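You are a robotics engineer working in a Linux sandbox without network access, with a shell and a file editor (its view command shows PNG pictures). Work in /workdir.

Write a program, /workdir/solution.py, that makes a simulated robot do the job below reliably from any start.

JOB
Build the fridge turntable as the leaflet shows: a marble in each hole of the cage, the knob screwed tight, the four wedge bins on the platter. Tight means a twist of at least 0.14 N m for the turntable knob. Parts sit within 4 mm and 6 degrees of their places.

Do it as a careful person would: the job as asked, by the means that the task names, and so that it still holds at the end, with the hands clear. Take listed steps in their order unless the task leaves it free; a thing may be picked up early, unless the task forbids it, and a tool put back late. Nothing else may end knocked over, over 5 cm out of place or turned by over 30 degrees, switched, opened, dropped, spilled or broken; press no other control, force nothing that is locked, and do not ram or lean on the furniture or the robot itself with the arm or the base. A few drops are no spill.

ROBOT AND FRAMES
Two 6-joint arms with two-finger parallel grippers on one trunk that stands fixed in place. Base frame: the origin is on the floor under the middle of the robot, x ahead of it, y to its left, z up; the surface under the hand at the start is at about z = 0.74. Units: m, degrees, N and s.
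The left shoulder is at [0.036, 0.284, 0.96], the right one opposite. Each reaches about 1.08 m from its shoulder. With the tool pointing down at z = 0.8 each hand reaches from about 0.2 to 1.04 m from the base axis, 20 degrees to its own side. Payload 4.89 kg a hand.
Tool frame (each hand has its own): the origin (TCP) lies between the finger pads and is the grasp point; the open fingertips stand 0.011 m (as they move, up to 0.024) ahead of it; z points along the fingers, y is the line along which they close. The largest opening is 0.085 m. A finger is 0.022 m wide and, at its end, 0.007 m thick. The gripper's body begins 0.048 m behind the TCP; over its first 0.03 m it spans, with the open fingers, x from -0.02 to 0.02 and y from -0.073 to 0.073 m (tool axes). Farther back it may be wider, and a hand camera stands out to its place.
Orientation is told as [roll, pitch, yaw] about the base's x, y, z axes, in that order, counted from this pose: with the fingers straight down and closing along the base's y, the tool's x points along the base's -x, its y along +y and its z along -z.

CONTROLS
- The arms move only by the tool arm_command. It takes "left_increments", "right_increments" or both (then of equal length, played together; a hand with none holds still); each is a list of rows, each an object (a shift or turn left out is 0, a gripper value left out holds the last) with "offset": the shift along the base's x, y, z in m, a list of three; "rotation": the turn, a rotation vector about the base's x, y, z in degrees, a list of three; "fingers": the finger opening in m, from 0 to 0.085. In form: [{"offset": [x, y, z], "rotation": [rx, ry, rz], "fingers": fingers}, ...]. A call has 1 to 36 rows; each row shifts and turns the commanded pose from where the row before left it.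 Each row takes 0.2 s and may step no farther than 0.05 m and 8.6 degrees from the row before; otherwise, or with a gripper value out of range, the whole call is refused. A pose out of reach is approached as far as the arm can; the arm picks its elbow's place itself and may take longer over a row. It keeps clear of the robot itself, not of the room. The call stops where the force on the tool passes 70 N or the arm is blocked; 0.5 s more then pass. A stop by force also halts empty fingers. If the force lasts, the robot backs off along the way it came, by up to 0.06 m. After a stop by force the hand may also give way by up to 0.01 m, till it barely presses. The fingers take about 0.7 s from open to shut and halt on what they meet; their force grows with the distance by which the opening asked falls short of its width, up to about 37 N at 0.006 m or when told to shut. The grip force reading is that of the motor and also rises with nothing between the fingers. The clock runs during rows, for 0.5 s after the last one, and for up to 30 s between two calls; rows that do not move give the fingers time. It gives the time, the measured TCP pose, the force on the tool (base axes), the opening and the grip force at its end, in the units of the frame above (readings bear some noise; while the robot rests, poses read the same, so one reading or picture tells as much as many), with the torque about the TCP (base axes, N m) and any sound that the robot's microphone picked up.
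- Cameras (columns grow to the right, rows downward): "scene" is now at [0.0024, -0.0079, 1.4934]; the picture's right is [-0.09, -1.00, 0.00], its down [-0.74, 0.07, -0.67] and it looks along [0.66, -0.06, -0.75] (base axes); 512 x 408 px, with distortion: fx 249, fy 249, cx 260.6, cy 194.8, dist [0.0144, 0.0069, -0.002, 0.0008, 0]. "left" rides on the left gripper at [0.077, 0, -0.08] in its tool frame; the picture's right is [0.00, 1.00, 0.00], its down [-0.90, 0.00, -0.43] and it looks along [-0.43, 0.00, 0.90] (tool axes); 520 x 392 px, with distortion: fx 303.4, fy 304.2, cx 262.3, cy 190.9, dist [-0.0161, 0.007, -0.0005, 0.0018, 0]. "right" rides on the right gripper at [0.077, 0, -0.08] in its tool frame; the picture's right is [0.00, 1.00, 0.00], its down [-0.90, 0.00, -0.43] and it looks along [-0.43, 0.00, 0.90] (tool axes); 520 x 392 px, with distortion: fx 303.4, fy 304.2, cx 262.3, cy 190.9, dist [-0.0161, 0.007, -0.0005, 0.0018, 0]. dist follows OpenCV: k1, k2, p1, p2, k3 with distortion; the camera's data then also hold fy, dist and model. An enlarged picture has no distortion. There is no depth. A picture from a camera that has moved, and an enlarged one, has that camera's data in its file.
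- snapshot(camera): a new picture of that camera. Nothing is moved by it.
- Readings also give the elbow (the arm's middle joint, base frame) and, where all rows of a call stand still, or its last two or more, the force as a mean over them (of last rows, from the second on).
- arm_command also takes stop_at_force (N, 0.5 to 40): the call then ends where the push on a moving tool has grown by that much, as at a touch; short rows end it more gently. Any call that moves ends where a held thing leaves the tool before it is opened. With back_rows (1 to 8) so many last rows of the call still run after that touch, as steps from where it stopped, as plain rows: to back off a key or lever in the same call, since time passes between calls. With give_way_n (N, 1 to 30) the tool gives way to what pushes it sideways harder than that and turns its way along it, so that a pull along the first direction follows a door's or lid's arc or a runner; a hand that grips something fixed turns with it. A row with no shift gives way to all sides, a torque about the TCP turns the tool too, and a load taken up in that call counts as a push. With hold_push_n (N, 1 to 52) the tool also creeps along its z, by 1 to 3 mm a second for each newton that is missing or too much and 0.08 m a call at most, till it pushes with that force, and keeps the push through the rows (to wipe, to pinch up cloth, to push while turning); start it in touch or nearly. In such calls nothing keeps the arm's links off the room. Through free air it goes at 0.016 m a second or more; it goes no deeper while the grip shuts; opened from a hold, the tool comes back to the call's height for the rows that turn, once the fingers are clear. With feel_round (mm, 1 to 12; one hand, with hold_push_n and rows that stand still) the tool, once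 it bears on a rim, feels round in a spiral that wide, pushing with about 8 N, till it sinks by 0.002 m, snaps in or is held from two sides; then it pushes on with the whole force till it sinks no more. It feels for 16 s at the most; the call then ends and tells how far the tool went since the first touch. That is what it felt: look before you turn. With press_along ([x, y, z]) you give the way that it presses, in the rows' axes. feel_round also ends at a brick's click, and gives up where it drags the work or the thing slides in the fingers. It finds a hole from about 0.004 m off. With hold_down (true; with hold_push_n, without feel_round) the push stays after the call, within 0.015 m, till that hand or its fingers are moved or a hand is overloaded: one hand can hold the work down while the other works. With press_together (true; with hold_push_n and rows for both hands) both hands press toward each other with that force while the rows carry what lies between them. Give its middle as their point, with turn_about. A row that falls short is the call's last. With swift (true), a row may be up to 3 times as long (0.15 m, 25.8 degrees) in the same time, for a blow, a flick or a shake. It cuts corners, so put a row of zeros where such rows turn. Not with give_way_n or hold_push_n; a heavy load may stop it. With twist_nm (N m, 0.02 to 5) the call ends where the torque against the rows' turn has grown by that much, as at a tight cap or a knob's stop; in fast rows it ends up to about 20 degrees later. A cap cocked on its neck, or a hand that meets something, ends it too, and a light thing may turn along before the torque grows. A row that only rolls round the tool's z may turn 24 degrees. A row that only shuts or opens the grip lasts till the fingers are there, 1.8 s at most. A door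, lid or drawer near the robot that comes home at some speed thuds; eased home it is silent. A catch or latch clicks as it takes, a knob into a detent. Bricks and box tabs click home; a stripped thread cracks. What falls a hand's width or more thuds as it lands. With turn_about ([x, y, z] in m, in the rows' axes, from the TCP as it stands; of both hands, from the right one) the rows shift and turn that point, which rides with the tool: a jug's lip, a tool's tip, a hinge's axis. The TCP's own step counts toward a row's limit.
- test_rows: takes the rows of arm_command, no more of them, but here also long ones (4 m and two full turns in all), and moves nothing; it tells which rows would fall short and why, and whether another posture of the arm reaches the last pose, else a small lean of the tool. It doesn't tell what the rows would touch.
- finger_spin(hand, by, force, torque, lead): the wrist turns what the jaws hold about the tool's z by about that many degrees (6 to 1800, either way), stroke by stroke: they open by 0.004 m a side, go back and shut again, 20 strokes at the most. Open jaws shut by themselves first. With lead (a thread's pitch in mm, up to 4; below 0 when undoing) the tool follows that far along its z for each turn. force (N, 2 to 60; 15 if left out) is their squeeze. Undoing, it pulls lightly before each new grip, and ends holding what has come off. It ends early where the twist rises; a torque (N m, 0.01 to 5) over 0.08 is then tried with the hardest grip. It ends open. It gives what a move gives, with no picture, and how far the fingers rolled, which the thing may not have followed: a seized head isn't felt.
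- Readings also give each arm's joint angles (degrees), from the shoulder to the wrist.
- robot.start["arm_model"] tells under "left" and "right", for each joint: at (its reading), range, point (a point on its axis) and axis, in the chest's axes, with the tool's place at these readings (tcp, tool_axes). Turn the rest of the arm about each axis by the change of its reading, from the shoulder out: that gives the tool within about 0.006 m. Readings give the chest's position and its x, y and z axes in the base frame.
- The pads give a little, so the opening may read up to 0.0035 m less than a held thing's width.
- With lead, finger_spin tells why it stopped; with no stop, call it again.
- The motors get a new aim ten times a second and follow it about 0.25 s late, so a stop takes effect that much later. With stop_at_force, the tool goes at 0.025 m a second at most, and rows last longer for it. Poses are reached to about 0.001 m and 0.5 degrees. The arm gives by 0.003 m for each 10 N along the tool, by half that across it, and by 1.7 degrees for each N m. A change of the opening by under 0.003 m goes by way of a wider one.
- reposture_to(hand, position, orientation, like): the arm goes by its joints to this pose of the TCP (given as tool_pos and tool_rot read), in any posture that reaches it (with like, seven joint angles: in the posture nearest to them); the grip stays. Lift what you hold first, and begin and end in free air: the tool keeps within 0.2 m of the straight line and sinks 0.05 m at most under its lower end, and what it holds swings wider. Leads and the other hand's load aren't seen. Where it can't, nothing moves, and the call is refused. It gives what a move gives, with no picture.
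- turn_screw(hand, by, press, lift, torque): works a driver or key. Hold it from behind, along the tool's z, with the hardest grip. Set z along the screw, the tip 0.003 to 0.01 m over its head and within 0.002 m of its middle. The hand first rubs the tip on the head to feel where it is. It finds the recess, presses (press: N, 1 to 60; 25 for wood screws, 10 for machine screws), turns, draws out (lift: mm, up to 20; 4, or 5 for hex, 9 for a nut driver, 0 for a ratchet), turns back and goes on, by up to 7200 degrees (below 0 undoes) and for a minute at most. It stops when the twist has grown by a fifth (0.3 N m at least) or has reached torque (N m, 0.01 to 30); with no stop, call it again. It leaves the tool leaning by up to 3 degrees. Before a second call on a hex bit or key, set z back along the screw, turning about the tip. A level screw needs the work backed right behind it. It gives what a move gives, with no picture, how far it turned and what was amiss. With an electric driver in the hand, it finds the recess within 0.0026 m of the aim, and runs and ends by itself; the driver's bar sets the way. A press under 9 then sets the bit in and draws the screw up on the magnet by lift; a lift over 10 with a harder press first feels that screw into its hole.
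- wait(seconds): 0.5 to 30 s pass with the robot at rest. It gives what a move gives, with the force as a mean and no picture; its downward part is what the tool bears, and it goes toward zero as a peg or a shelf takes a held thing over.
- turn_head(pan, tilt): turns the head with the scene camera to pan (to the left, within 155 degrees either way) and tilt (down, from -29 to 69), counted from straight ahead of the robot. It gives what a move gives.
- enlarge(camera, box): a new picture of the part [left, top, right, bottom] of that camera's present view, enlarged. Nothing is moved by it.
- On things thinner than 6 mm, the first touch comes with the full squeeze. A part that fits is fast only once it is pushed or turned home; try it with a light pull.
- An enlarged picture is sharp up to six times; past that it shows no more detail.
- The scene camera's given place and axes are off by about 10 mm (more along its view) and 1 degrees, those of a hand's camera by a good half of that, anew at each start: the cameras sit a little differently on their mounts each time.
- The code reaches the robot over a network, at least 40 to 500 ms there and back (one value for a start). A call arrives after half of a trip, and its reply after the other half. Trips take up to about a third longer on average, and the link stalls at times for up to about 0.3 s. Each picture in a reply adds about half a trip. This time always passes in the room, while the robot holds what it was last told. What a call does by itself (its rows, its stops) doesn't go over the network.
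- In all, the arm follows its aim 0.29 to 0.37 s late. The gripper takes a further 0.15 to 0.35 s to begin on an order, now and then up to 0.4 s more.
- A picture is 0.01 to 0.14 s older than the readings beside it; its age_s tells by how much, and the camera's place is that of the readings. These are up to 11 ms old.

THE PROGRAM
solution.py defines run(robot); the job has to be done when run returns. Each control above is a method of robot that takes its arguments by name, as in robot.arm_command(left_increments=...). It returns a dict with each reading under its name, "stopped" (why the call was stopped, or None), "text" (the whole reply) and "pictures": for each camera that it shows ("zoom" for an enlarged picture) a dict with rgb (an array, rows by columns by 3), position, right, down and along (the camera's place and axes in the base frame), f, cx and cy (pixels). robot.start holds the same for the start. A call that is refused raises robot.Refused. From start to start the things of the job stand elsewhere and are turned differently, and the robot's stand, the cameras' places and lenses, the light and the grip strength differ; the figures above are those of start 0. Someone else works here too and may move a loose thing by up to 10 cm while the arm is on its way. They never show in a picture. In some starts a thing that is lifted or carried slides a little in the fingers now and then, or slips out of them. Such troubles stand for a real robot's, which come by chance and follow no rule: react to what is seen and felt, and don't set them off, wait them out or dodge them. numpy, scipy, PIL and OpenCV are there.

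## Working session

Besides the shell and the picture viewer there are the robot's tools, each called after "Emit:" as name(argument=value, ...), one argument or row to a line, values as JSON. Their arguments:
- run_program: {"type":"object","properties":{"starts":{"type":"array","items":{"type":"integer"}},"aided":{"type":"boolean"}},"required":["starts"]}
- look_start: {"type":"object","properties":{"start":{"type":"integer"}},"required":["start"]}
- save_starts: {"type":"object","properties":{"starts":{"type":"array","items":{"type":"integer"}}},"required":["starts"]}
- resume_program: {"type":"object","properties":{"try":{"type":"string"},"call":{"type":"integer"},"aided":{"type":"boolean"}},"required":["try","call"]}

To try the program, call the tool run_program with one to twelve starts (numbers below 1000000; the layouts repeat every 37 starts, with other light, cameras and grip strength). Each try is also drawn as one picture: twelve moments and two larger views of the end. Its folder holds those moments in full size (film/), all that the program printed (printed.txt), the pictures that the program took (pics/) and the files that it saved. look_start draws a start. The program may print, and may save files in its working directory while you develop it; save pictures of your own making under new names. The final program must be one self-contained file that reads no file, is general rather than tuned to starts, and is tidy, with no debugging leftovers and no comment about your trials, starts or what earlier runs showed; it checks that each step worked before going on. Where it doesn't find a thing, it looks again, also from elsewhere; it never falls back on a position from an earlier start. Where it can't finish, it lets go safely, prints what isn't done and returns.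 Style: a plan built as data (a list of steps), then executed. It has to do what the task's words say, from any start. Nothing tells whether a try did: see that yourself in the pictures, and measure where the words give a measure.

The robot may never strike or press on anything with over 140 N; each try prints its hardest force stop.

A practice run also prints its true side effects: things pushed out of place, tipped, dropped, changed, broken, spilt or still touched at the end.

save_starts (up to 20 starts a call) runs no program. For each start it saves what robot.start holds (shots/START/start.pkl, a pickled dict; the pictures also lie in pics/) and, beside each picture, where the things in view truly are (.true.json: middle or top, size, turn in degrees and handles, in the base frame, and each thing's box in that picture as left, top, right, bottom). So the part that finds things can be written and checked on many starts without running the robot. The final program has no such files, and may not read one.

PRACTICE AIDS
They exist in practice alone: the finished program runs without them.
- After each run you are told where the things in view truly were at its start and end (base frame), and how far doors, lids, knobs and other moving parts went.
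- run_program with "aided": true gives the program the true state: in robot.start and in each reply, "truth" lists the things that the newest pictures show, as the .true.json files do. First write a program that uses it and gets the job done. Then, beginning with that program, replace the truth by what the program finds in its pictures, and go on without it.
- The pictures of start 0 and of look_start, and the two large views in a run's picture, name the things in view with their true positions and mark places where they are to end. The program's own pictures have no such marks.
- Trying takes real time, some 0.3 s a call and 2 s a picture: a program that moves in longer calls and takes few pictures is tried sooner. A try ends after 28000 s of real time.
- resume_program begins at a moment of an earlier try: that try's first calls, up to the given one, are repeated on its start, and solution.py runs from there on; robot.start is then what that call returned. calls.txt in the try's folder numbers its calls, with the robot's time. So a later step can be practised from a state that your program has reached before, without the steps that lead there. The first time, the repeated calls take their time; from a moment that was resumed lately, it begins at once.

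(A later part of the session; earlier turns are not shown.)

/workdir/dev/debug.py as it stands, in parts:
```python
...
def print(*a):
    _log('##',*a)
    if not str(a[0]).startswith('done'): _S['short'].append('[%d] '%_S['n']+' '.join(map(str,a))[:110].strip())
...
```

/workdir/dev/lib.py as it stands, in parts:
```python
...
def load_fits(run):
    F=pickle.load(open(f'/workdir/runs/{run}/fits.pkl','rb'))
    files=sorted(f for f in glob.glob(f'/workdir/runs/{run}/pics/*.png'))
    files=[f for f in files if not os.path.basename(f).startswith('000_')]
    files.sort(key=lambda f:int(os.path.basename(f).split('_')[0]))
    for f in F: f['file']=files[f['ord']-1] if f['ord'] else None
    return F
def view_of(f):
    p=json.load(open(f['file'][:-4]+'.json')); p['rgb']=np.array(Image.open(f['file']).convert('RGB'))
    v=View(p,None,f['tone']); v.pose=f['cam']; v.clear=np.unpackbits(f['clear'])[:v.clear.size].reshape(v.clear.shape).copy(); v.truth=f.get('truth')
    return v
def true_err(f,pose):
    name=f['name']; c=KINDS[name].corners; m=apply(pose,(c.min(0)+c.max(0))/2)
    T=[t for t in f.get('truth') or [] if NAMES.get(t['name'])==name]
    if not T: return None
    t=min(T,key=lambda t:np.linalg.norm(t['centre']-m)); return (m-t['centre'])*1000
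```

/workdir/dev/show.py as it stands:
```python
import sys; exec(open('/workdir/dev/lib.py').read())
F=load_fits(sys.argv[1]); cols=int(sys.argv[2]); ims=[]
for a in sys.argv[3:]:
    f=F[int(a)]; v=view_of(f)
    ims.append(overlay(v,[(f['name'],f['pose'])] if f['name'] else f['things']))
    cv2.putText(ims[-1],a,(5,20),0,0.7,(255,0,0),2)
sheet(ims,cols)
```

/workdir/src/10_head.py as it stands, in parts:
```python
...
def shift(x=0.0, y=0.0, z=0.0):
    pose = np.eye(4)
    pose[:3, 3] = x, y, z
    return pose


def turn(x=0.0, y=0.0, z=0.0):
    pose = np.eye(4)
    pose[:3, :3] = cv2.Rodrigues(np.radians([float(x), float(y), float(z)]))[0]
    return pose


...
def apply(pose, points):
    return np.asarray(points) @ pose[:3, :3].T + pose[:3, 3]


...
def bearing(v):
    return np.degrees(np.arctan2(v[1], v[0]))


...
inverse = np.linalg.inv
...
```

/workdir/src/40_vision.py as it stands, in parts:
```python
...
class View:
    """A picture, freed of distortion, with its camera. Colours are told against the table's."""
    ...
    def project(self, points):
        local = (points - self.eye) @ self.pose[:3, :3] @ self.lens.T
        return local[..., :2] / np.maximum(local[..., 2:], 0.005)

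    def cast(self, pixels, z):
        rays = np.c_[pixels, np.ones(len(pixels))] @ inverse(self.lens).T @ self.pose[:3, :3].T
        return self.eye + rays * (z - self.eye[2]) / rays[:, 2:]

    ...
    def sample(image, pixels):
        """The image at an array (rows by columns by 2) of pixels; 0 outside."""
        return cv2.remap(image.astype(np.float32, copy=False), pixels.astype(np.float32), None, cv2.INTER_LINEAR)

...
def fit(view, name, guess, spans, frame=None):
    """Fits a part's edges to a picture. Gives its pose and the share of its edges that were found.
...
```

View /workdir/view/a.png

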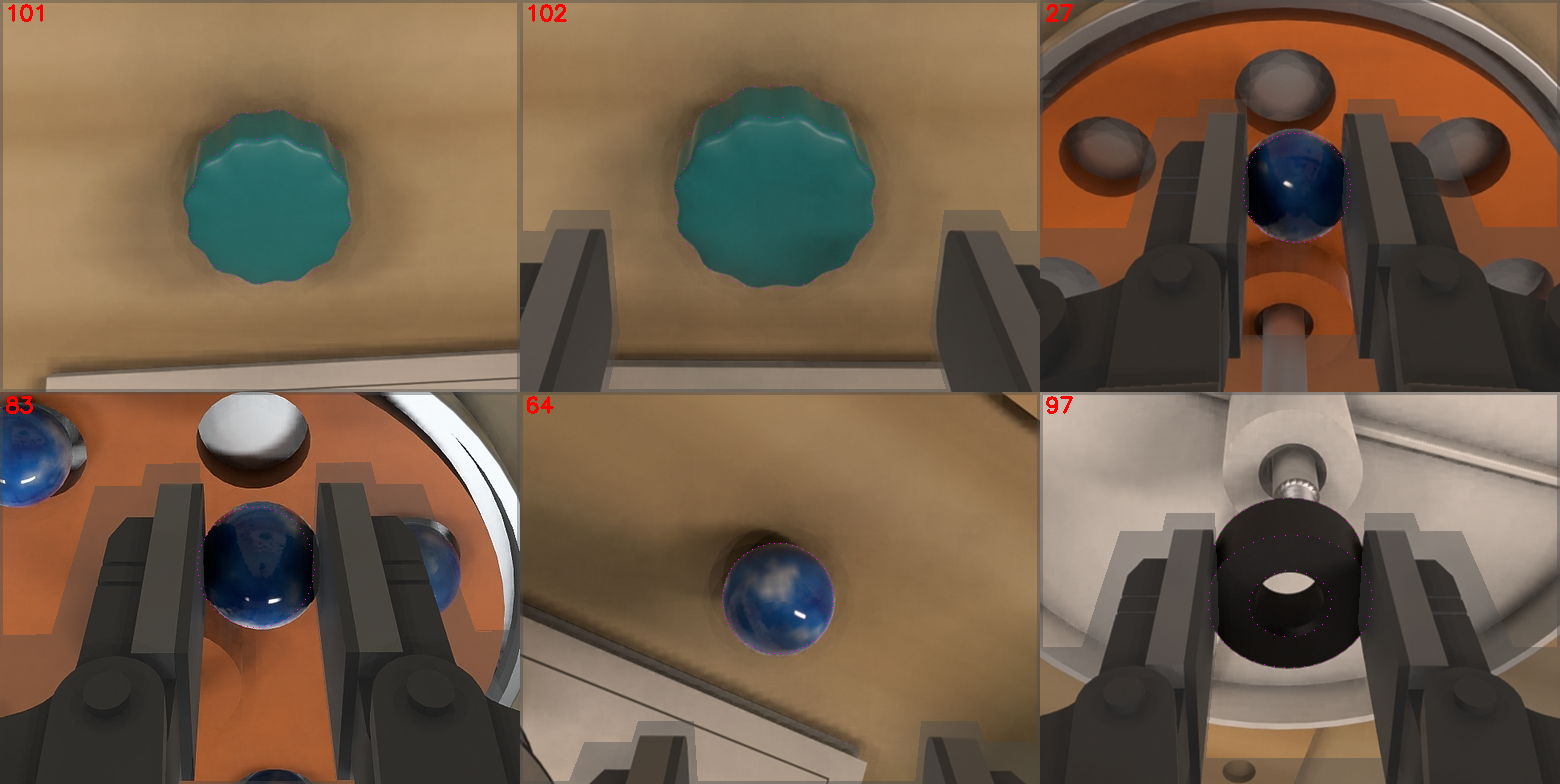

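```bash
cd /workdir && grep -n "" runs/007_start1/log.txt | grep -v "see_seated cage\|things pic\|calibrate" | sed -n '/marble 8/,$p' | cut -c1-230 | head -70; grep "check_hold" runs/007_start1/log.txt | cut -c1-200 | head -14
```

```text
136:[285 554s] ## done: marble 8 in the cage
137:[285 554s] ## done: room for the platter
139:[289 559s]   fit#87 inspect/measure platter q 0.92 at [616.7 251.2 764.6] moved [ 0.7 -0.8  0. ] tilt 0.0 ERR [-0.3 -0.8 -0.4] truetilt 0 yawerr -0.3
140:[289 559s]   take left platter [616.7 251.2 749.6] lean 0 posture 0.471 5 open 0.047 gap 30.0
141:[292 564s]   fit#88 take/measure platter q 0.90 at [616.7 251.5 764.6] moved [0.  0.3 0. ] tilt 0.0 ERR [-0.3 -0.5 -0.4] truetilt 0 yawerr -0.3
142:[294 569s]     arm_command left {'stop_at_force': 4.0} [0.618, 0.2525, 0.7874] [-0.2, 0.1, 1.6] F [-1.2, -0.4, -0.4] Tz 0.04 w 0.0473 []
143:[296 573s]   taken w 0.032
144:[299 579s]   fit#89 carry/check_hold platter q 0.38 at [701.5 -24.  873.3] moved [-0.9 -0.2 -8.9] tilt 12.9 ERR [-1.5 -1.  -8.7] truetilt 0 yawerr 0.0
145:[299 579s] ##   setback: the platter lies askew in the fingers
146:[302 587s]   fit#90 carry/check_hold platter q 0.49 at [ 544.8 -278.3  775.8] moved [  4.2  -7.5 -13.9] tilt 1.8 ERR [  3.8  -8.3 -14.2] truetilt 0 yawerr -1.1
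147:[302 587s] ##   setback: the platter lies askew in the fingers
148:[305 594s]   fit#91 is_seated/see_seated platter q 0.15 at [697.3 -16.5 794.6] moved [-5.3  4.3  0. ] tilt 0.0 ERR [156.3 253.5  29.6] truetilt 0 yawerr 25.5
149:[305 594s]   fit#92 is_seated/see_seated platter q 0.18 at [703.  -20.7 765.3] moved [  5.7  -4.2 -29.3] tilt 7.2 ERR [162.  249.3   0.3] truetilt 0 yawerr 25.6
152:[317 608s]   fit#95 inspect/measure platter q 0.61 at [ 540.6 -269.2  764.6] moved [0.6 0.8 0. ] tilt 0.0 ERR [-0.4  0.8 -0.4] truetilt 0 yawerr 28.1
153:[317 608s]   take right platter [ 540.6 -269.2  749.6] lean 0 posture 0.392 -3 open 0.047 gap 30.0
154:[320 613s]   fit#96 take/measure platter q 0.95 at [ 541.3 -269.6  764.6] moved [ 0.6 -0.4  0. ] tilt 0.0 ERR [ 0.3  0.4 -0.4] truetilt 0 yawerr 0.5
155:[323 619s]     arm_command right {'stop_at_force': 4.0} [0.5411, -0.2698, 0.7898] [0.0, 0.1, -1.2] F [1.1, -1.1, 0.1] Tz -0.01 w 0.0472 []
156:[325 623s]   taken w 0.032
157:[328 630s]   fit#97 carry/check_hold platter q 0.90 at [701.8 -21.6 881.4] moved [-0.1  0.2  0.5] tilt 0.2 ERR [-0.2  0.4  0.4] truetilt 0 yawerr 0.5
158:[331 642s]     arm_command right {'stop_at_force': 4} [0.7028, -0.0218, 0.8525] [0.2, 0.0, 12.0] F [-0.2, 0.3, -2.5] Tz 0.02 w 0.0317 []
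159:[332 648s]     arm_command right {'stop_at_force': 4} [0.7033, -0.0217, 0.8198] [0.1, 0.0, 12.0] F [0.0, 1.0, -1.5] Tz 0.0 w 0.0317 ["stopped in row 24 (right hand): the force on the tool changed by as much as was asked; the c
160:[338 664s]   fit#98 carry/check_hold platter q 0.06 at [530.7 447.6 779.6] moved [-10.8  -1.8  -7.9] tilt 7.2 ERR [-172.3  469.6  -15.4] truetilt 0 yawerr -43.7
161:[338 664s] ##   setback: the platter lies askew in the fingers
162:[341 673s]   fit#99 is_seated/see_seated platter q 0.97 at [703.2 -22.3 794.6] moved [ 0.6 -1.5  0. ] tilt 0.0 ERR [ 0.2 -0.3 -0.4] truetilt 0 yawerr -0.4
163:[341 673s]   fit#100 is_seated/see_seated platter q 0.97 at [703.2 -22.2 794.7] moved [-0.   0.1  0.1] tilt 0.2 ERR [ 0.2 -0.2 -0.3] truetilt 0 yawerr -0.4
164:[341 673s] ## done: platter on the marbles
166:[346 684s]   fit#102 inspect/measure spacer q 0.90 at [ 799.9 -236.1  745.6] moved [-0.1 -0.1  0. ] tilt 0.0 ERR [-0.1  0.9 -0.4] truetilt 0
167:[346 684s]   take right spacer [ 799.9 -236.1  745.6] lean 0 posture 0.652 -4 open 0.044 gap 19.9
168:[349 689s]   fit#103 take/measure spacer q 0.95 at [ 800.3 -236.   745.6] moved [0.4 0.1 0. ] tilt 0.0 ERR [ 0.3  1.  -0.4] truetilt 0
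169:[354 699s]     arm_command right {'stop_at_force': 4.0} [0.8002, -0.236, 0.7655] [-0.2, 0.0, 0.4] F [0.3, -0.2, 0.1] Tz 0.0 w 0.0436 []
170:[356 703s]   taken w 0.027
171:[359 709s]   fit#104 carry/check_hold spacer q 0.73 at [703.6 -21.  862.5] moved [ 0.1  0.7 -0. ] tilt 1.2 ERR [ 0.6  1.  -0.5] truetilt 1
172:[362 716s]     arm_command right {'stop_at_force': 4} [0.703, -0.0233, 0.8622] [0.5, -0.7, 15.5] F [-0.3, 1.3, -0.1] Tz -0.01 w 0.0268 ["stopped in row 16 (right hand): the force on the tool changed by as much as was asked; th
173:[363 720s]     arm_command right {'stop_at_force': 7} [0.7031, -0.0218, 0.8452] [0.5, -0.9, 15.5] F [1.6, 2.6, 2.9] Tz 0.0 w 0.0268 []
174:[369 735s]   fit#105 carry/check_hold platter q 0.01 at [536.3 445.9 785.1] moved [-4.7 -0.3 -2.2] tilt 11.1 ERR [-166.7  467.9   -9.9] truetilt 0 yawerr -43.8
175:[369 735s] ##   setback: the platter lies askew in the fingers
176:[372 744s]   fit#106 is_seated/see_seated spacer q 0.75 at [703.  -21.5 825.6] moved [-0.2  0.8  0. ] tilt 0.0 ERR [ 0.   0.5 -0.4] truetilt 0
177:[372 744s]   fit#107 is_seated/see_seated spacer q 0.96 at [703.3 -21.6 824.3] moved [ 0.3 -0.1 -1.3] tilt 0.0 ERR [ 0.3  0.4 -1.7] truetilt 0
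178:[372 744s] ## done: spacer on the post
180:[377 755s]   fit#109 inspect/measure knob q 0.56 at [ 850.8 -170.3  754.6] moved [ 0.8 -0.3  0. ] tilt 0.0 
181:[377 755s]   take right knob [ 850.8 -170.3  762.1] lean 0 posture 0.721 52 open 0.052 gap 19.4
182:[380 762s]   fit#110 take/measure knob q 0.61 at [ 851.1 -170.7  754.6] moved [ 0.3 -0.4  0. ] tilt 0.0 
183:[383 768s]     arm_command right {'stop_at_force': 4.0} [0.8495, -0.1701, 0.7734] [-0.1, -0.1, 60.0] F [-0.3, 0.2, 0.3] Tz -0.02 w 0.0517 []
184:[385 772s]   taken w 0.035
185:[388 778s]   fit#111 carry/check_hold knob q 0.48 at [698.3 -21.4 872.2] moved [-1.2  0.8 -1. ] tilt 2.1 
186:[388 778s] ##   setback: the knob lies askew in the fingers
187:[392 789s]   fit#112 carry/check_hold platter q 0.03 at [532.6 448.9 777.8] moved [-8.8  0.7 -9.4] tilt 6.3 ERR [-170.4  470.9  -17.2] truetilt 0 yawerr -43.9
188:[392 789s] ##   setback: the platter lies askew in the fingers
189:[395 798s]   fit#113 is_seated/see_seated knob q 0.27 at [704.2 -17.2 847.6] moved [1.  5.1 0. ] tilt 0.0 
190:[395 798s]   fit#114 is_seated/see_seated knob q 0.25 at [704.8 -17.8 841.2] moved [ 0.5 -0.6 -6.4] tilt 0.0 
192:[404 812s]     arm_command right {} [0.8678, -0.446, 1.0091] [-0.3, -2.1, -11.1] F [-0.2, 0.4, 0.8] Tz -0.02 w 0.0853 ['heard: thud, thud, thud, thud']
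205:[444 897s] ##   setback: no loose knob is to be seen
206:[447 903s]   fit#128 carry/check_hold platter q 0.07 at [522.2 326.8 787. ] moved [-20.8  -2.8   0. ] tilt 9.5 ERR [-180.8  348.8   -8. ] truetilt 0 yawerr -43.7
207:[447 903s] ##   setback: the platter lies askew in the fingers
208:[450 911s]   fit#129 is_seated/see_seated knob q 0.27 at [704.6 -17.6 847.6] moved [1.3 4.7 0. ] tilt 0.0 ERR [893.6 766.4 829.6] truetilt 92
209:[450 911s]   fit#130 is_seated/see_seated knob q 0.25 at [705.  -18.3 840.6] moved [ 0.5 -0.7 -7. ] tilt 0.0 ERR [894.  765.7 822.6] truetilt 92
210:[451 916s] ##   setback: the left arm did not get there: it fell short
211:[454 923s]   fit#131 carry/check_hold platter q 0.03 at [531.2 447.9 780. ] moved [ -9.2  -1.5 -10.5] tilt 6.9 ERR [-171.8  469.9  -15. ] truetilt 0 yawerr -43.6
212:[454 923s] ##   setback: the platter lies askew in the fingers
213:[457 932s]   fit#132 is_seated/see_seated knob q 0.25 at [704.1 -17.2 847.6] moved [0.8 5.1 0. ] tilt 0.0 ERR [893.1 766.8 829.6] truetilt 92
214:[457 932s]   fit#133 is_seated/see_seated knob q 0.21 at [704.7 -18.  843. ] moved [ 0.6 -0.8 -4.7] tilt 0.0 ERR [893.7 766.  825. ] truetilt 92
227:[503 1024s] ##   setback: no loose knob is to be seen
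228:[506 1029s]   fit#146 carry/check_hold platter q 0.08 at [536.2 331.1 793.7] moved [-4.1  1.2  4.1] tilt 11.6 ERR [-166.8  353.1   -1.3] truetilt 0 yawerr -43.3
229:[506 1029s] ##   setback: the platter lies askew in the fingers
230:[509 1038s]   fit#147 is_seated/see_seated knob q 0.25 at [703.9 -16.9 847.6] moved [0.6 5.4 0. ] tilt 0.0 
231:[509 1038s]   fit#148 is_seated/see_seated knob q 0.29 at [704.9 -18.3 833. ] moved [  1.   -1.4 -14.6] tilt 0.0 
245:[558 1136s] ##   setback: no loose knob is to be seen
246:[561 1142s]   fit#162 carry/check_hold platter q 0.11 at [525.1 327.9 801.4] moved [-14.8  -1.6  12.8] tilt 12.0 ERR [-177.9  349.9    6.4] truetilt 0 yawerr -43.3
247:[561 1142s] ##   setback: the platter lies askew in the fingers
248:[564 1150s]   fit#163 is_seated/see_seated knob q 0.23 at [703.8 -16.8 847.6] moved [0.5 5.5 0. ] tilt 0.0 
[58 99s]   fit#21 carry/check_hold cage q 0.94 at [705.  -17.8 864.6] moved [-0.9 -0.2  0.1] tilt 0.3 ERR [-0.   1.2 -0.4] truetilt 0 yawerr 0.8
[85 164s]   fit#27 carry/check_hold marble q 0.92 at [652.4 -48.8 792.4] moved [0.7 0.1 2.9] tilt 0.3 ERR [ 0.4  0.2 -0.6] truetilt 1
[107 206s]   fit#33 carry/check_hold marble q 1.00 at [673.6  30.9 792.7] moved [-0.  -0.1  2.8] tilt 11.9 ERR [ 0.6 -0.1 -0.3] truetilt 12
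[132 254s]   fit#39 carry/check_hold marble q 0.89 at [731.7 -69.8 790.8] moved [0.1 0.6 0.4] tilt 11.9 ERR [-0.3  1.2 -0.2] truetilt 12
[153 298s]   fit#45 carry/check_hold marble q 0.89 at [647.1  -5.8 789.4] moved [ 1.5 -0.  -1.8] tilt 0.2 ERR [ 2.1  0.2 -2.6] truetilt 1
[156 304s]   fit#46 carry/check_hold marble q 0.92 at [647.   -7.3 791.5] moved [-0.4  0.3  0.1] tilt 0.2 ERR [ 1.  -0.3 -2.5] truetilt 1
[179 347s]   fit#52 carry/check_hold marble q 0.83 at [688.1 -74.7 790.4] moved [0.7 1.5 0.2] tilt 0.1 ERR [ 1.1  2.3 -2.6] truetilt 1
[203 392s]   fit#58 carry/check_hold marble q 0.92 at [757.4 -34.7 789.5] moved [-0.1  0.6 -0.3] tilt 24.0 ERR [-0.6  0.3 -0.5] truetilt 24
[245 482s]   fit#76 carry/check_hold marble q 0.88 at [718.1  35.7 789.9] moved [-0.7 -0.7 -0.3] tilt 0.2 ERR [ 0.1 -0.3 -1.1] truetilt 1
[248 485s]   fit#77 carry/check_hold marble q 0.94 at [720.3  35.5 790.8] moved [ 0.4 -0.   0.3] tilt 0.2 ERR [ 0.3 -0.5 -0.2] truetilt 1
[274 533s]   fit#83 carry/check_hold marble q 0.84 at [754.1   7.5 790.6] moved [-0.4 -1.   1.1] tilt 0.3 ERR [ 0.1 -0.5 -1.4] truetilt 1
[299 579s]   fit#89 carry/check_hold platter q 0.38 at [701.5 -24.  873.3] moved [-0.9 -0.2 -8.9] tilt 12.9 ERR [-1.5 -1.  -8.7] truetilt 0 yawerr 0.0
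[302 587s]   fit#90 carry/check_hold platter q 0.49 at [ 544.8 -278.3  775.8] moved [  4.2  -7.5 -13.9] tilt 1.8 ERR [  3.8  -8.3 -14.2] truetilt 0 yawerr -1.1
[328 630s]   fit#97 carry/check_hold platter q 0.90 at [701.8 -21.6 881.4] moved [-0.1  0.2  0.5] tilt 0.2 ERR [-0.2  0.4  0.4] truetilt 0 yawerr 0.5
```

```bash
cd /workdir && python3 dev/show.py 007_start1 3 88 89 90 97 111 110; grep -n "heard" runs/007_start*/log.txt | cut -c1-220; sed -n '295,318p' runs/007_start1/calls.txt | cut -c1-160
```

```text
runs/007_start1/log.txt:192:[404 812s]     arm_command right {} [0.8678, -0.446, 1.0091] [-0.3, -2.1, -11.1] F [-0.2, 0.4, 0.8] Tz -0.02 w 0.0853 ['heard: thud, thud, thud, thud']
295 570.6 s arm_command
296 572.6 s arm_command
297 578.0 s arm_command
298 579.1 s wait
299 579.3 s enlarge
300 585.7 s arm_command
301 586.8 s wait
302 587.0 s enlarge
303 593.2 s arm_command
304 594.3 s wait
305 594.4 s enlarge
306 600.0 s arm_command
307 600.2 s snapshot
308 600.4 s enlarge
309 600.6 s enlarge
310 600.8 s enlarge
311 601.0 s enlarge
312 601.2 s enlarge
313 601.4 s enlarge
314 606.8 s arm_command
315 607.9 s wait
316 608.0 s snapshot
317 608.4 s enlarge
318 611.5 s arm_command
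```

View /workdir/view/a.png

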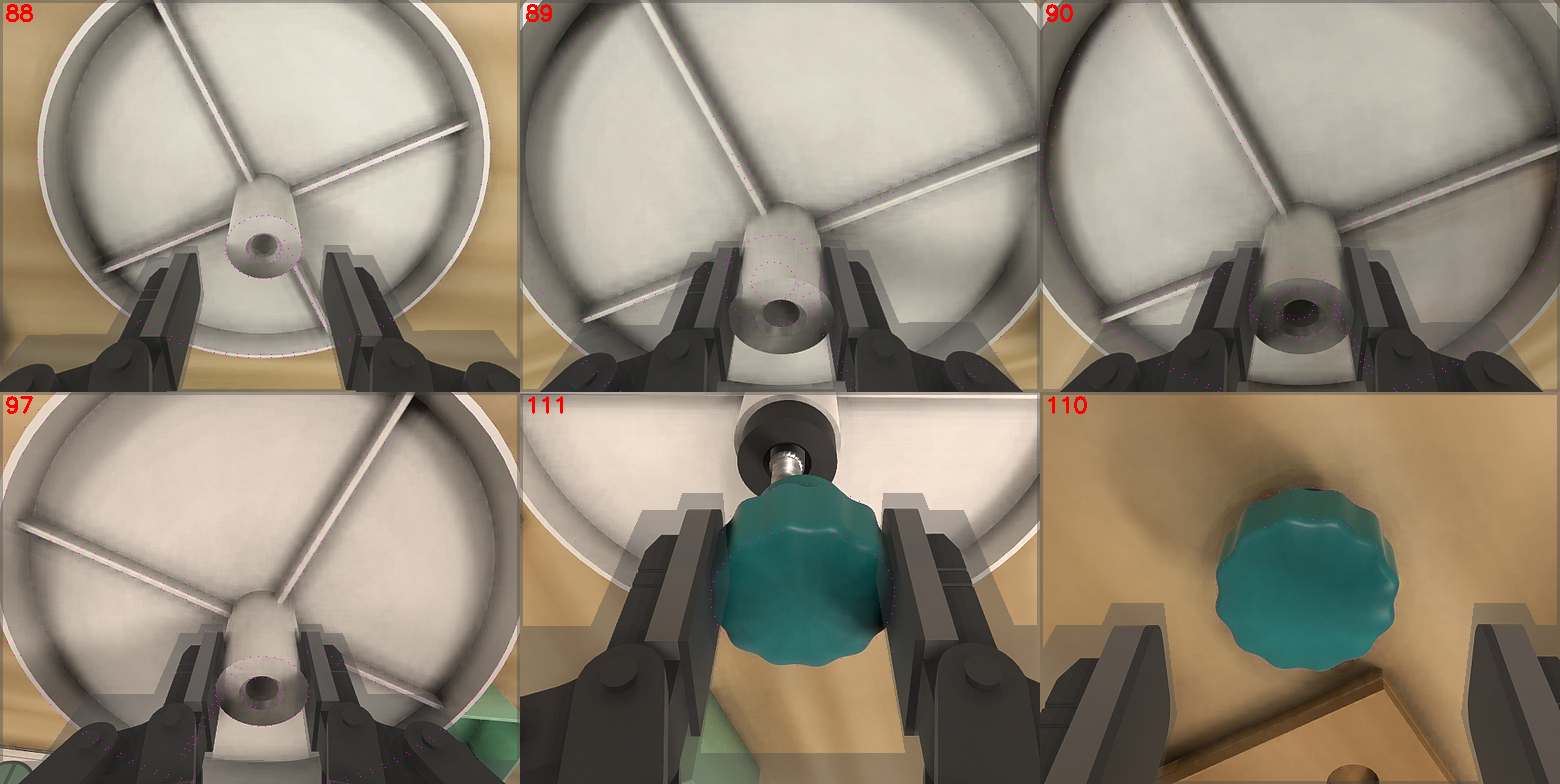

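```bash
cd /workdir && grep -n "" runs/007_start5/log.txt | grep -v "see_seated cage\|calibrate" | grep -B4 "has moved" | cut -c1-230 | head -24; grep -B3 -A1 "fell short" runs/007_start0/log.txt | cut -c1-200
```

```text
114:[236 470s]   things pic 67 lea(964,4) boa(740,100) pla(516,408) bin(788,570) bin(410,-280) bin(788,332) bin(736,-230) spa(754,-328) kno(686,-66) mar(790,164) mar(830,238)
115:[237 470s]   fit#74 inspect/measure marble q 0.93 at [789.5 165.1 753.4] moved [-0.5  1.1  3.4] tilt 0.0 ERR [ 0.5  0.1 -5.6] truetilt 0
116:[237 470s]   take left marble [789.9 165.  750.1] lean 12 posture 0.619 22 open 0.036 gap 2.4
117:[240 475s]   fit#75 take/measure marble q 0.75 at [791.8 165.4 755.1] moved [1.8 0.4 5. ] tilt 0.0 ERR [ 2.8  0.4 -3.9] truetilt 0
118:[240 475s] ##   setback: the marble has moved
121:[246 486s]   things pic 71 lea(964,4) boa(740,100) pla(516,408) bin(788,570) bin(410,-280) bin(788,332) bin(736,-230) spa(754,-328) kno(686,-66) mar(790,164) mar(830,238)
122:[247 486s]   fit#79 inspect/measure marble q 0.87 at [789.6 165.  753.3] moved [-0.4  1.   3.3] tilt 0.0 ERR [ 0.6 -0.  -5.7] truetilt 0
123:[247 486s]   take left marble [789.9 164.8 750.1] lean 12 posture 0.619 22 open 0.036 gap 2.4
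124:[250 491s]   fit#80 take/measure marble q 0.72 at [791.7 165.4 755.2] moved [1.8 0.6 5.1] tilt 0.0 ERR [ 2.7  0.4 -3.8] truetilt 0
125:[250 491s] ##   setback: the marble has moved
--
139:[280 550s]   things pic 80 lea(964,4) boa(740,100) pla(516,408) bin(788,570) bin(410,-280) bin(736,-230) spa(754,-328) kno(686,-66) bin(786,336) mar(790,164)
140:[281 550s]   fit#90 inspect/measure marble q 0.90 at [790.  164.9 754.2] moved [-0.   0.9  4.2] tilt 0.0 ERR [ 1.  -0.1 -4.8] truetilt 0
141:[281 550s]   take left marble [790.5 164.8 750.1] lean 12 posture 0.619 22 open 0.036 gap 2.5
142:[284 556s]   fit#91 take/measure marble q 0.75 at [791.6 165.7 755.3] moved [1.1 0.9 5.2] tilt 0.0 ERR [ 2.6  0.7 -3.7] truetilt 0
143:[284 556s] ##   setback: the marble has moved
146:[290 566s]   things pic 84 lea(964,4) boa(740,100) pla(516,408) bin(788,570) bin(410,-280) bin(736,-230) spa(754,-328) kno(686,-66) bin(786,336) mar(790,164)
147:[291 566s]   fit#95 inspect/measure marble q 0.87 at [789.8 164.8 753.5] moved [-0.2  0.8  3.5] tilt 0.0 ERR [ 0.8 -0.2 -5.5] truetilt 0
148:[291 566s]   take left marble [790.1 164.7 750.1] lean 12 posture 0.619 22 open 0.036 gap 2.3
149:[294 571s]   fit#96 take/measure marble q 0.75 at [791.5 165.5 755.2] moved [1.4 0.8 5.1] tilt 0.0 ERR [ 2.5  0.5 -3.8] truetilt 0
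150:[294 571s] ##   setback: the marble has moved
153:[300 581s]   things pic 88 lea(964,4) boa(740,100) pla(516,408) bin(788,570) bin(410,-280) bin(736,-230) spa(754,-328) kno(686,-66) bin(786,336) mar(790,164)
154:[301 581s]   fit#100 inspect/measure marble q 0.90 at [789.7 164.9 753.6] moved [-0.3  0.9  3.5] tilt 0.0 ERR [ 0.7 -0.1 -5.4] truetilt 0
155:[301 581s]   take left marble [790.  164.8 750.1] lean 12 posture 0.619 22 open 0.036 gap 2.4
[320 591s]   fit#90 is_seated/see_seated platter q 0.94 at [726.7 -74.6 795. ] moved [-0.2 -0.8  0. ] tilt 0.0 ERR [-0.3 -0.6 -0. ] truetilt 0 yawerr 0.4
[320 591s]   fit#91 is_seated/see_seated platter q 0.93 at [726.7 -74.6 795.1] moved [-0.   0.   0.1] tilt 0.0 ERR [-0.3 -0.6  0.1] truetilt 0 yawerr 0.3
[320 591s] ## done: platter on the marbles
[322 601s] ##   setback: the right arm did not get there: it fell short
[325 604s]   fit#92 is_seated/see_seated spacer q 0.32 at [727.  -75.1 826. ] moved [ 0.3 -0.5  0. ] tilt 0.0 ERR [-202.   200.9   80. ] truetilt 0
```

```bash
cd /workdir && python3 dev/show.py 007_start5 3 73 74 75; python3 - <<'EOF'
exec(open('/workdir/dev/lib.py').read())
F=load_fits('007_start5'); print([t for t in F[73]['truth'] if 'board' in t['name']]); print([(k,p[:3,3],bearing(p[:3,0])) for k,p in F[73]['things'] if k=='board'])
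# marbles on boards: local coords
import glob
for s in range(12):
    try: T=json.load(open(glob.glob(f'/workdir/shots/{s}/pics/*scene.true.json')[0]))
    except Exception as e: print(s,e); continue
    T=T if isinstance(T,list) else T['things']
    b=[t for t in T if 'board' in t['name']][0]
    P=shift(*b['centre'])@turn(z=b['yaw'])
    print(s,[tuple((apply(inverse(P),t['centre'])*1000).round().astype(int).tolist()) for t in T if t['name']=='marble' and t['centre'][2]>0.753])
EOF
```

```text
[]
[('board', array([0.74, 0.1 , 0.74]), np.float64(0.0))]Traceback (most recent call last):
  File "<stdin>", line 9, in <module>
IndexError: list index out of range
```

View /workdir/view/a.png

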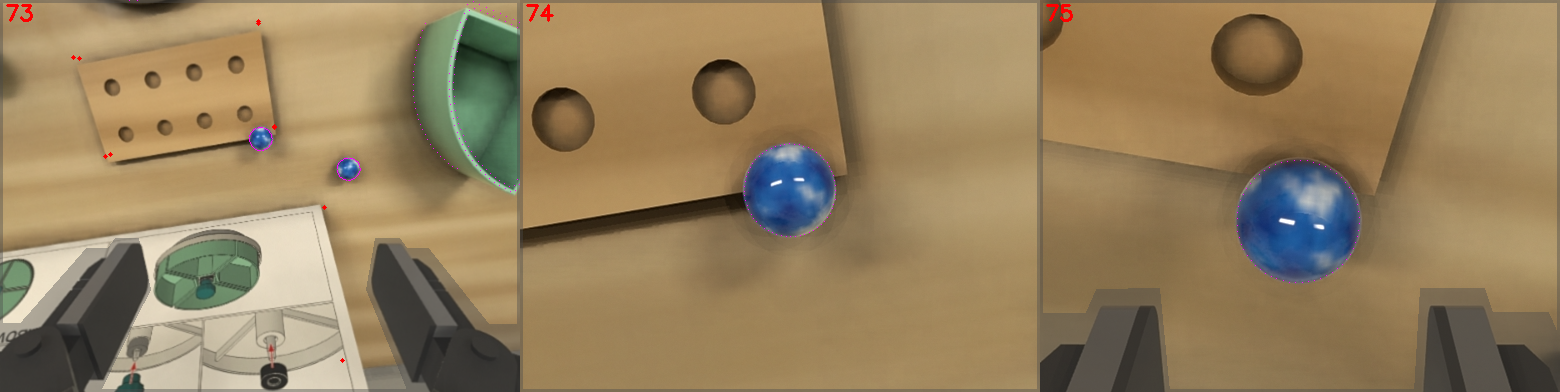

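```bash
cd /workdir && cat > dev/t4.py <<'EOF'
exec(open('/workdir/dev/lib.py').read())
# knob profile
for run,k in (('007_start0',102),('007_start1',110),('007_start0',101)):
    F=load_fits(run); f=F[k]; v=view_of(f); c=f['pose'][:3,3]
    red=v.rgb[...,0]
    back=bearing(c-v.eye)
    out=[]
    for a in np.arange(back-50,back+50,2.5):
        rs=np.arange(0.014,0.021,0.00005)
        P=c+np.c_[rs*np.cos(np.radians(a)),rs*np.sin(np.radians(a)),np.full(len(rs),0.029)]
        s=v.sample(red,v.project(P)[None])[0]
        mid=(s[:20].mean()+s[-30:].mean())/2
        out.append(rs[np.argmax(s>mid)]*1000)
    print(run,np.round(out,1).tolist())
# edge bias
for gamma in (0.5,1.0,1.5):
    def slopes(self):
        smooth = cv2.GaussianBlur(self.rgb, (0, 0), 0.9)
        smooth = ((smooth + 10)/130)**gamma*130/gamma
        return [cv2.Sobel(smooth, cv2.CV_32F, *order) / 8 for order in ((1, 0), (0, 1))]
    View.slopes=cached_property(slopes); View.slopes.__set_name__(View,'slopes')
    for run in ('007_start0','007_start1','007_start5'):
        F=load_fits(run); E={}
        for f in F:
            if f['name']=='marble':
                p,q=fit(view_of(f),'marble',f['guess'],f['spans'],f['frame']); E.setdefault(f['who'][0],[]).append((true_err(f,p)[2],q))
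        print(gamma,run,{k:(np.mean(e,0).round(2).tolist(),np.std(e,0)[0].round(1).item()) for k,e in E.items()})
F=load_fits('007_start5'); v=view_of(F[73])
px=np.array([(79,62),(260,31),(275,132),(116,160),(112,87),(153,80),(193,72),(236,65),(126,134),(165,128),(204,121),(245,114)],float)
P=v.cast(px,0.749); c=P[4:].mean(0); print(apply(inverse(shift(*c)@turn(z=bearing(P[7]-P[4])-90)),P)*1000)
EOF
python3 dev/t4.py
```

```text
007_start0 [17.6, 17.7, 17.7, 17.6, 17.3, 17.1, 16.9, 16.7, 16.7, 16.8, 17.0, 17.3, 17.5, 17.6, 17.7, 17.6, 17.4, 17.1, 16.9, 16.8, 16.7, 16.8, 17.1, 17.3, 17.5, 17.7, 17.8, 17.7, 17.5, 17.2, 17.0, 16.9, 16.8, 17.0, 17.2, 17.4, 17.7, 17.8, 17.9, 17.8]
007_start1 [17.8, 17.9, 17.8, 17.6, 17.4, 17.1, 16.9, 16.9, 16.9, 17.1, 17.3, 17.6, 17.8, 17.8, 17.8, 17.6, 17.3, 17.1, 16.9, 16.8, 16.8, 17.0, 17.2, 17.4, 17.5, 17.6, 17.5, 17.2, 17.0, 16.8, 16.5, 16.5, 16.5, 16.7, 16.9, 17.2, 17.5, 17.7, 17.8, 17.6]
007_start0 [17.5, 17.7, 17.9, 18.0, 18.0, 17.9, 17.6, 17.4, 17.2, 17.0, 16.9, 17.1, 17.2, 17.5, 17.7, 17.8, 17.8, 17.7, 17.5, 17.2, 17.0, 16.8, 16.8, 16.9, 17.1, 17.3, 17.6, 17.7, 17.7, 17.6, 17.4, 17.2, 16.9, 16.8, 16.7, 16.8, 16.9, 17.2, 17.4, 17.6]
0.5 007_start0 {'inspect': ([-2.82, 0.86], 1.4), 'take': ([-0.58, 0.89], 0.9), 'carry': ([-2.94, 0.77], 1.4)}
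0.5 007_start1 {'inspect': ([-5.48, 0.9], 2.4), 'take': ([-1.65, 0.91], 0.8), 'carry': ([-1.19, 0.9], 1.0)}
0.5 007_start5 {'inspect': ([-4.57, 0.9], 1.3), 'take': ([-2.29, 0.81], 1.6), 'carry': ([-1.75, 0.86], 1.2)}
1.0 007_start0 {'inspect': ([-3.62, 0.9], 1.2), 'take': ([-0.72, 0.91], 0.8), 'carry': ([-0.7, 0.9], 0.7)}
1.0 007_start1 {'inspect': ([-5.12, 0.94], 1.7), 'take': ([-1.66, 0.91], 0.7), 'carry': ([-1.23, 0.91], 0.9)}
1.0 007_start5 {'inspect': ([-4.58, 0.94], 1.0), 'take': ([-2.36, 0.85], 1.4), 'carry': ([-1.34, 0.91], 1.2)}
1.5 007_start0 {'inspect': ([-4.32, 0.95], 1.1), 'take': ([-0.83, 0.9], 0.7), 'carry': ([-0.84, 0.94], 0.6)}
1.5 007_start1 {'inspect': ([-5.15, 0.94], 1.4), 'take': ([-1.71, 0.94], 0.7), 'carry': ([-1.15, 0.94], 0.8)}
1.5 007_start5 {'inspect': ([-4.66, 0.94], 1.0), 'take': ([-2.28, 0.88], 1.2), 'carry': ([-0.95, 0.94], 0.8)}
[[-43.43 -75.14   0.  ]
 [-41.75  77.54   0.  ]
 [ 39.24  77.67   0.  ]
 [ 41.3  -69.71   0.  ]
 [-20.04 -53.84   0.  ]
 [-19.83 -17.66   0.  ]
 [-20.52  17.25   0.  ]
 [-20.04  53.81   0.  ]
 [ 20.05 -53.65   0.  ]
 [ 20.46 -17.8    0.  ]
 [ 20.04  17.67   0.  ]
 [ 19.89  54.23   0.  ]]
```

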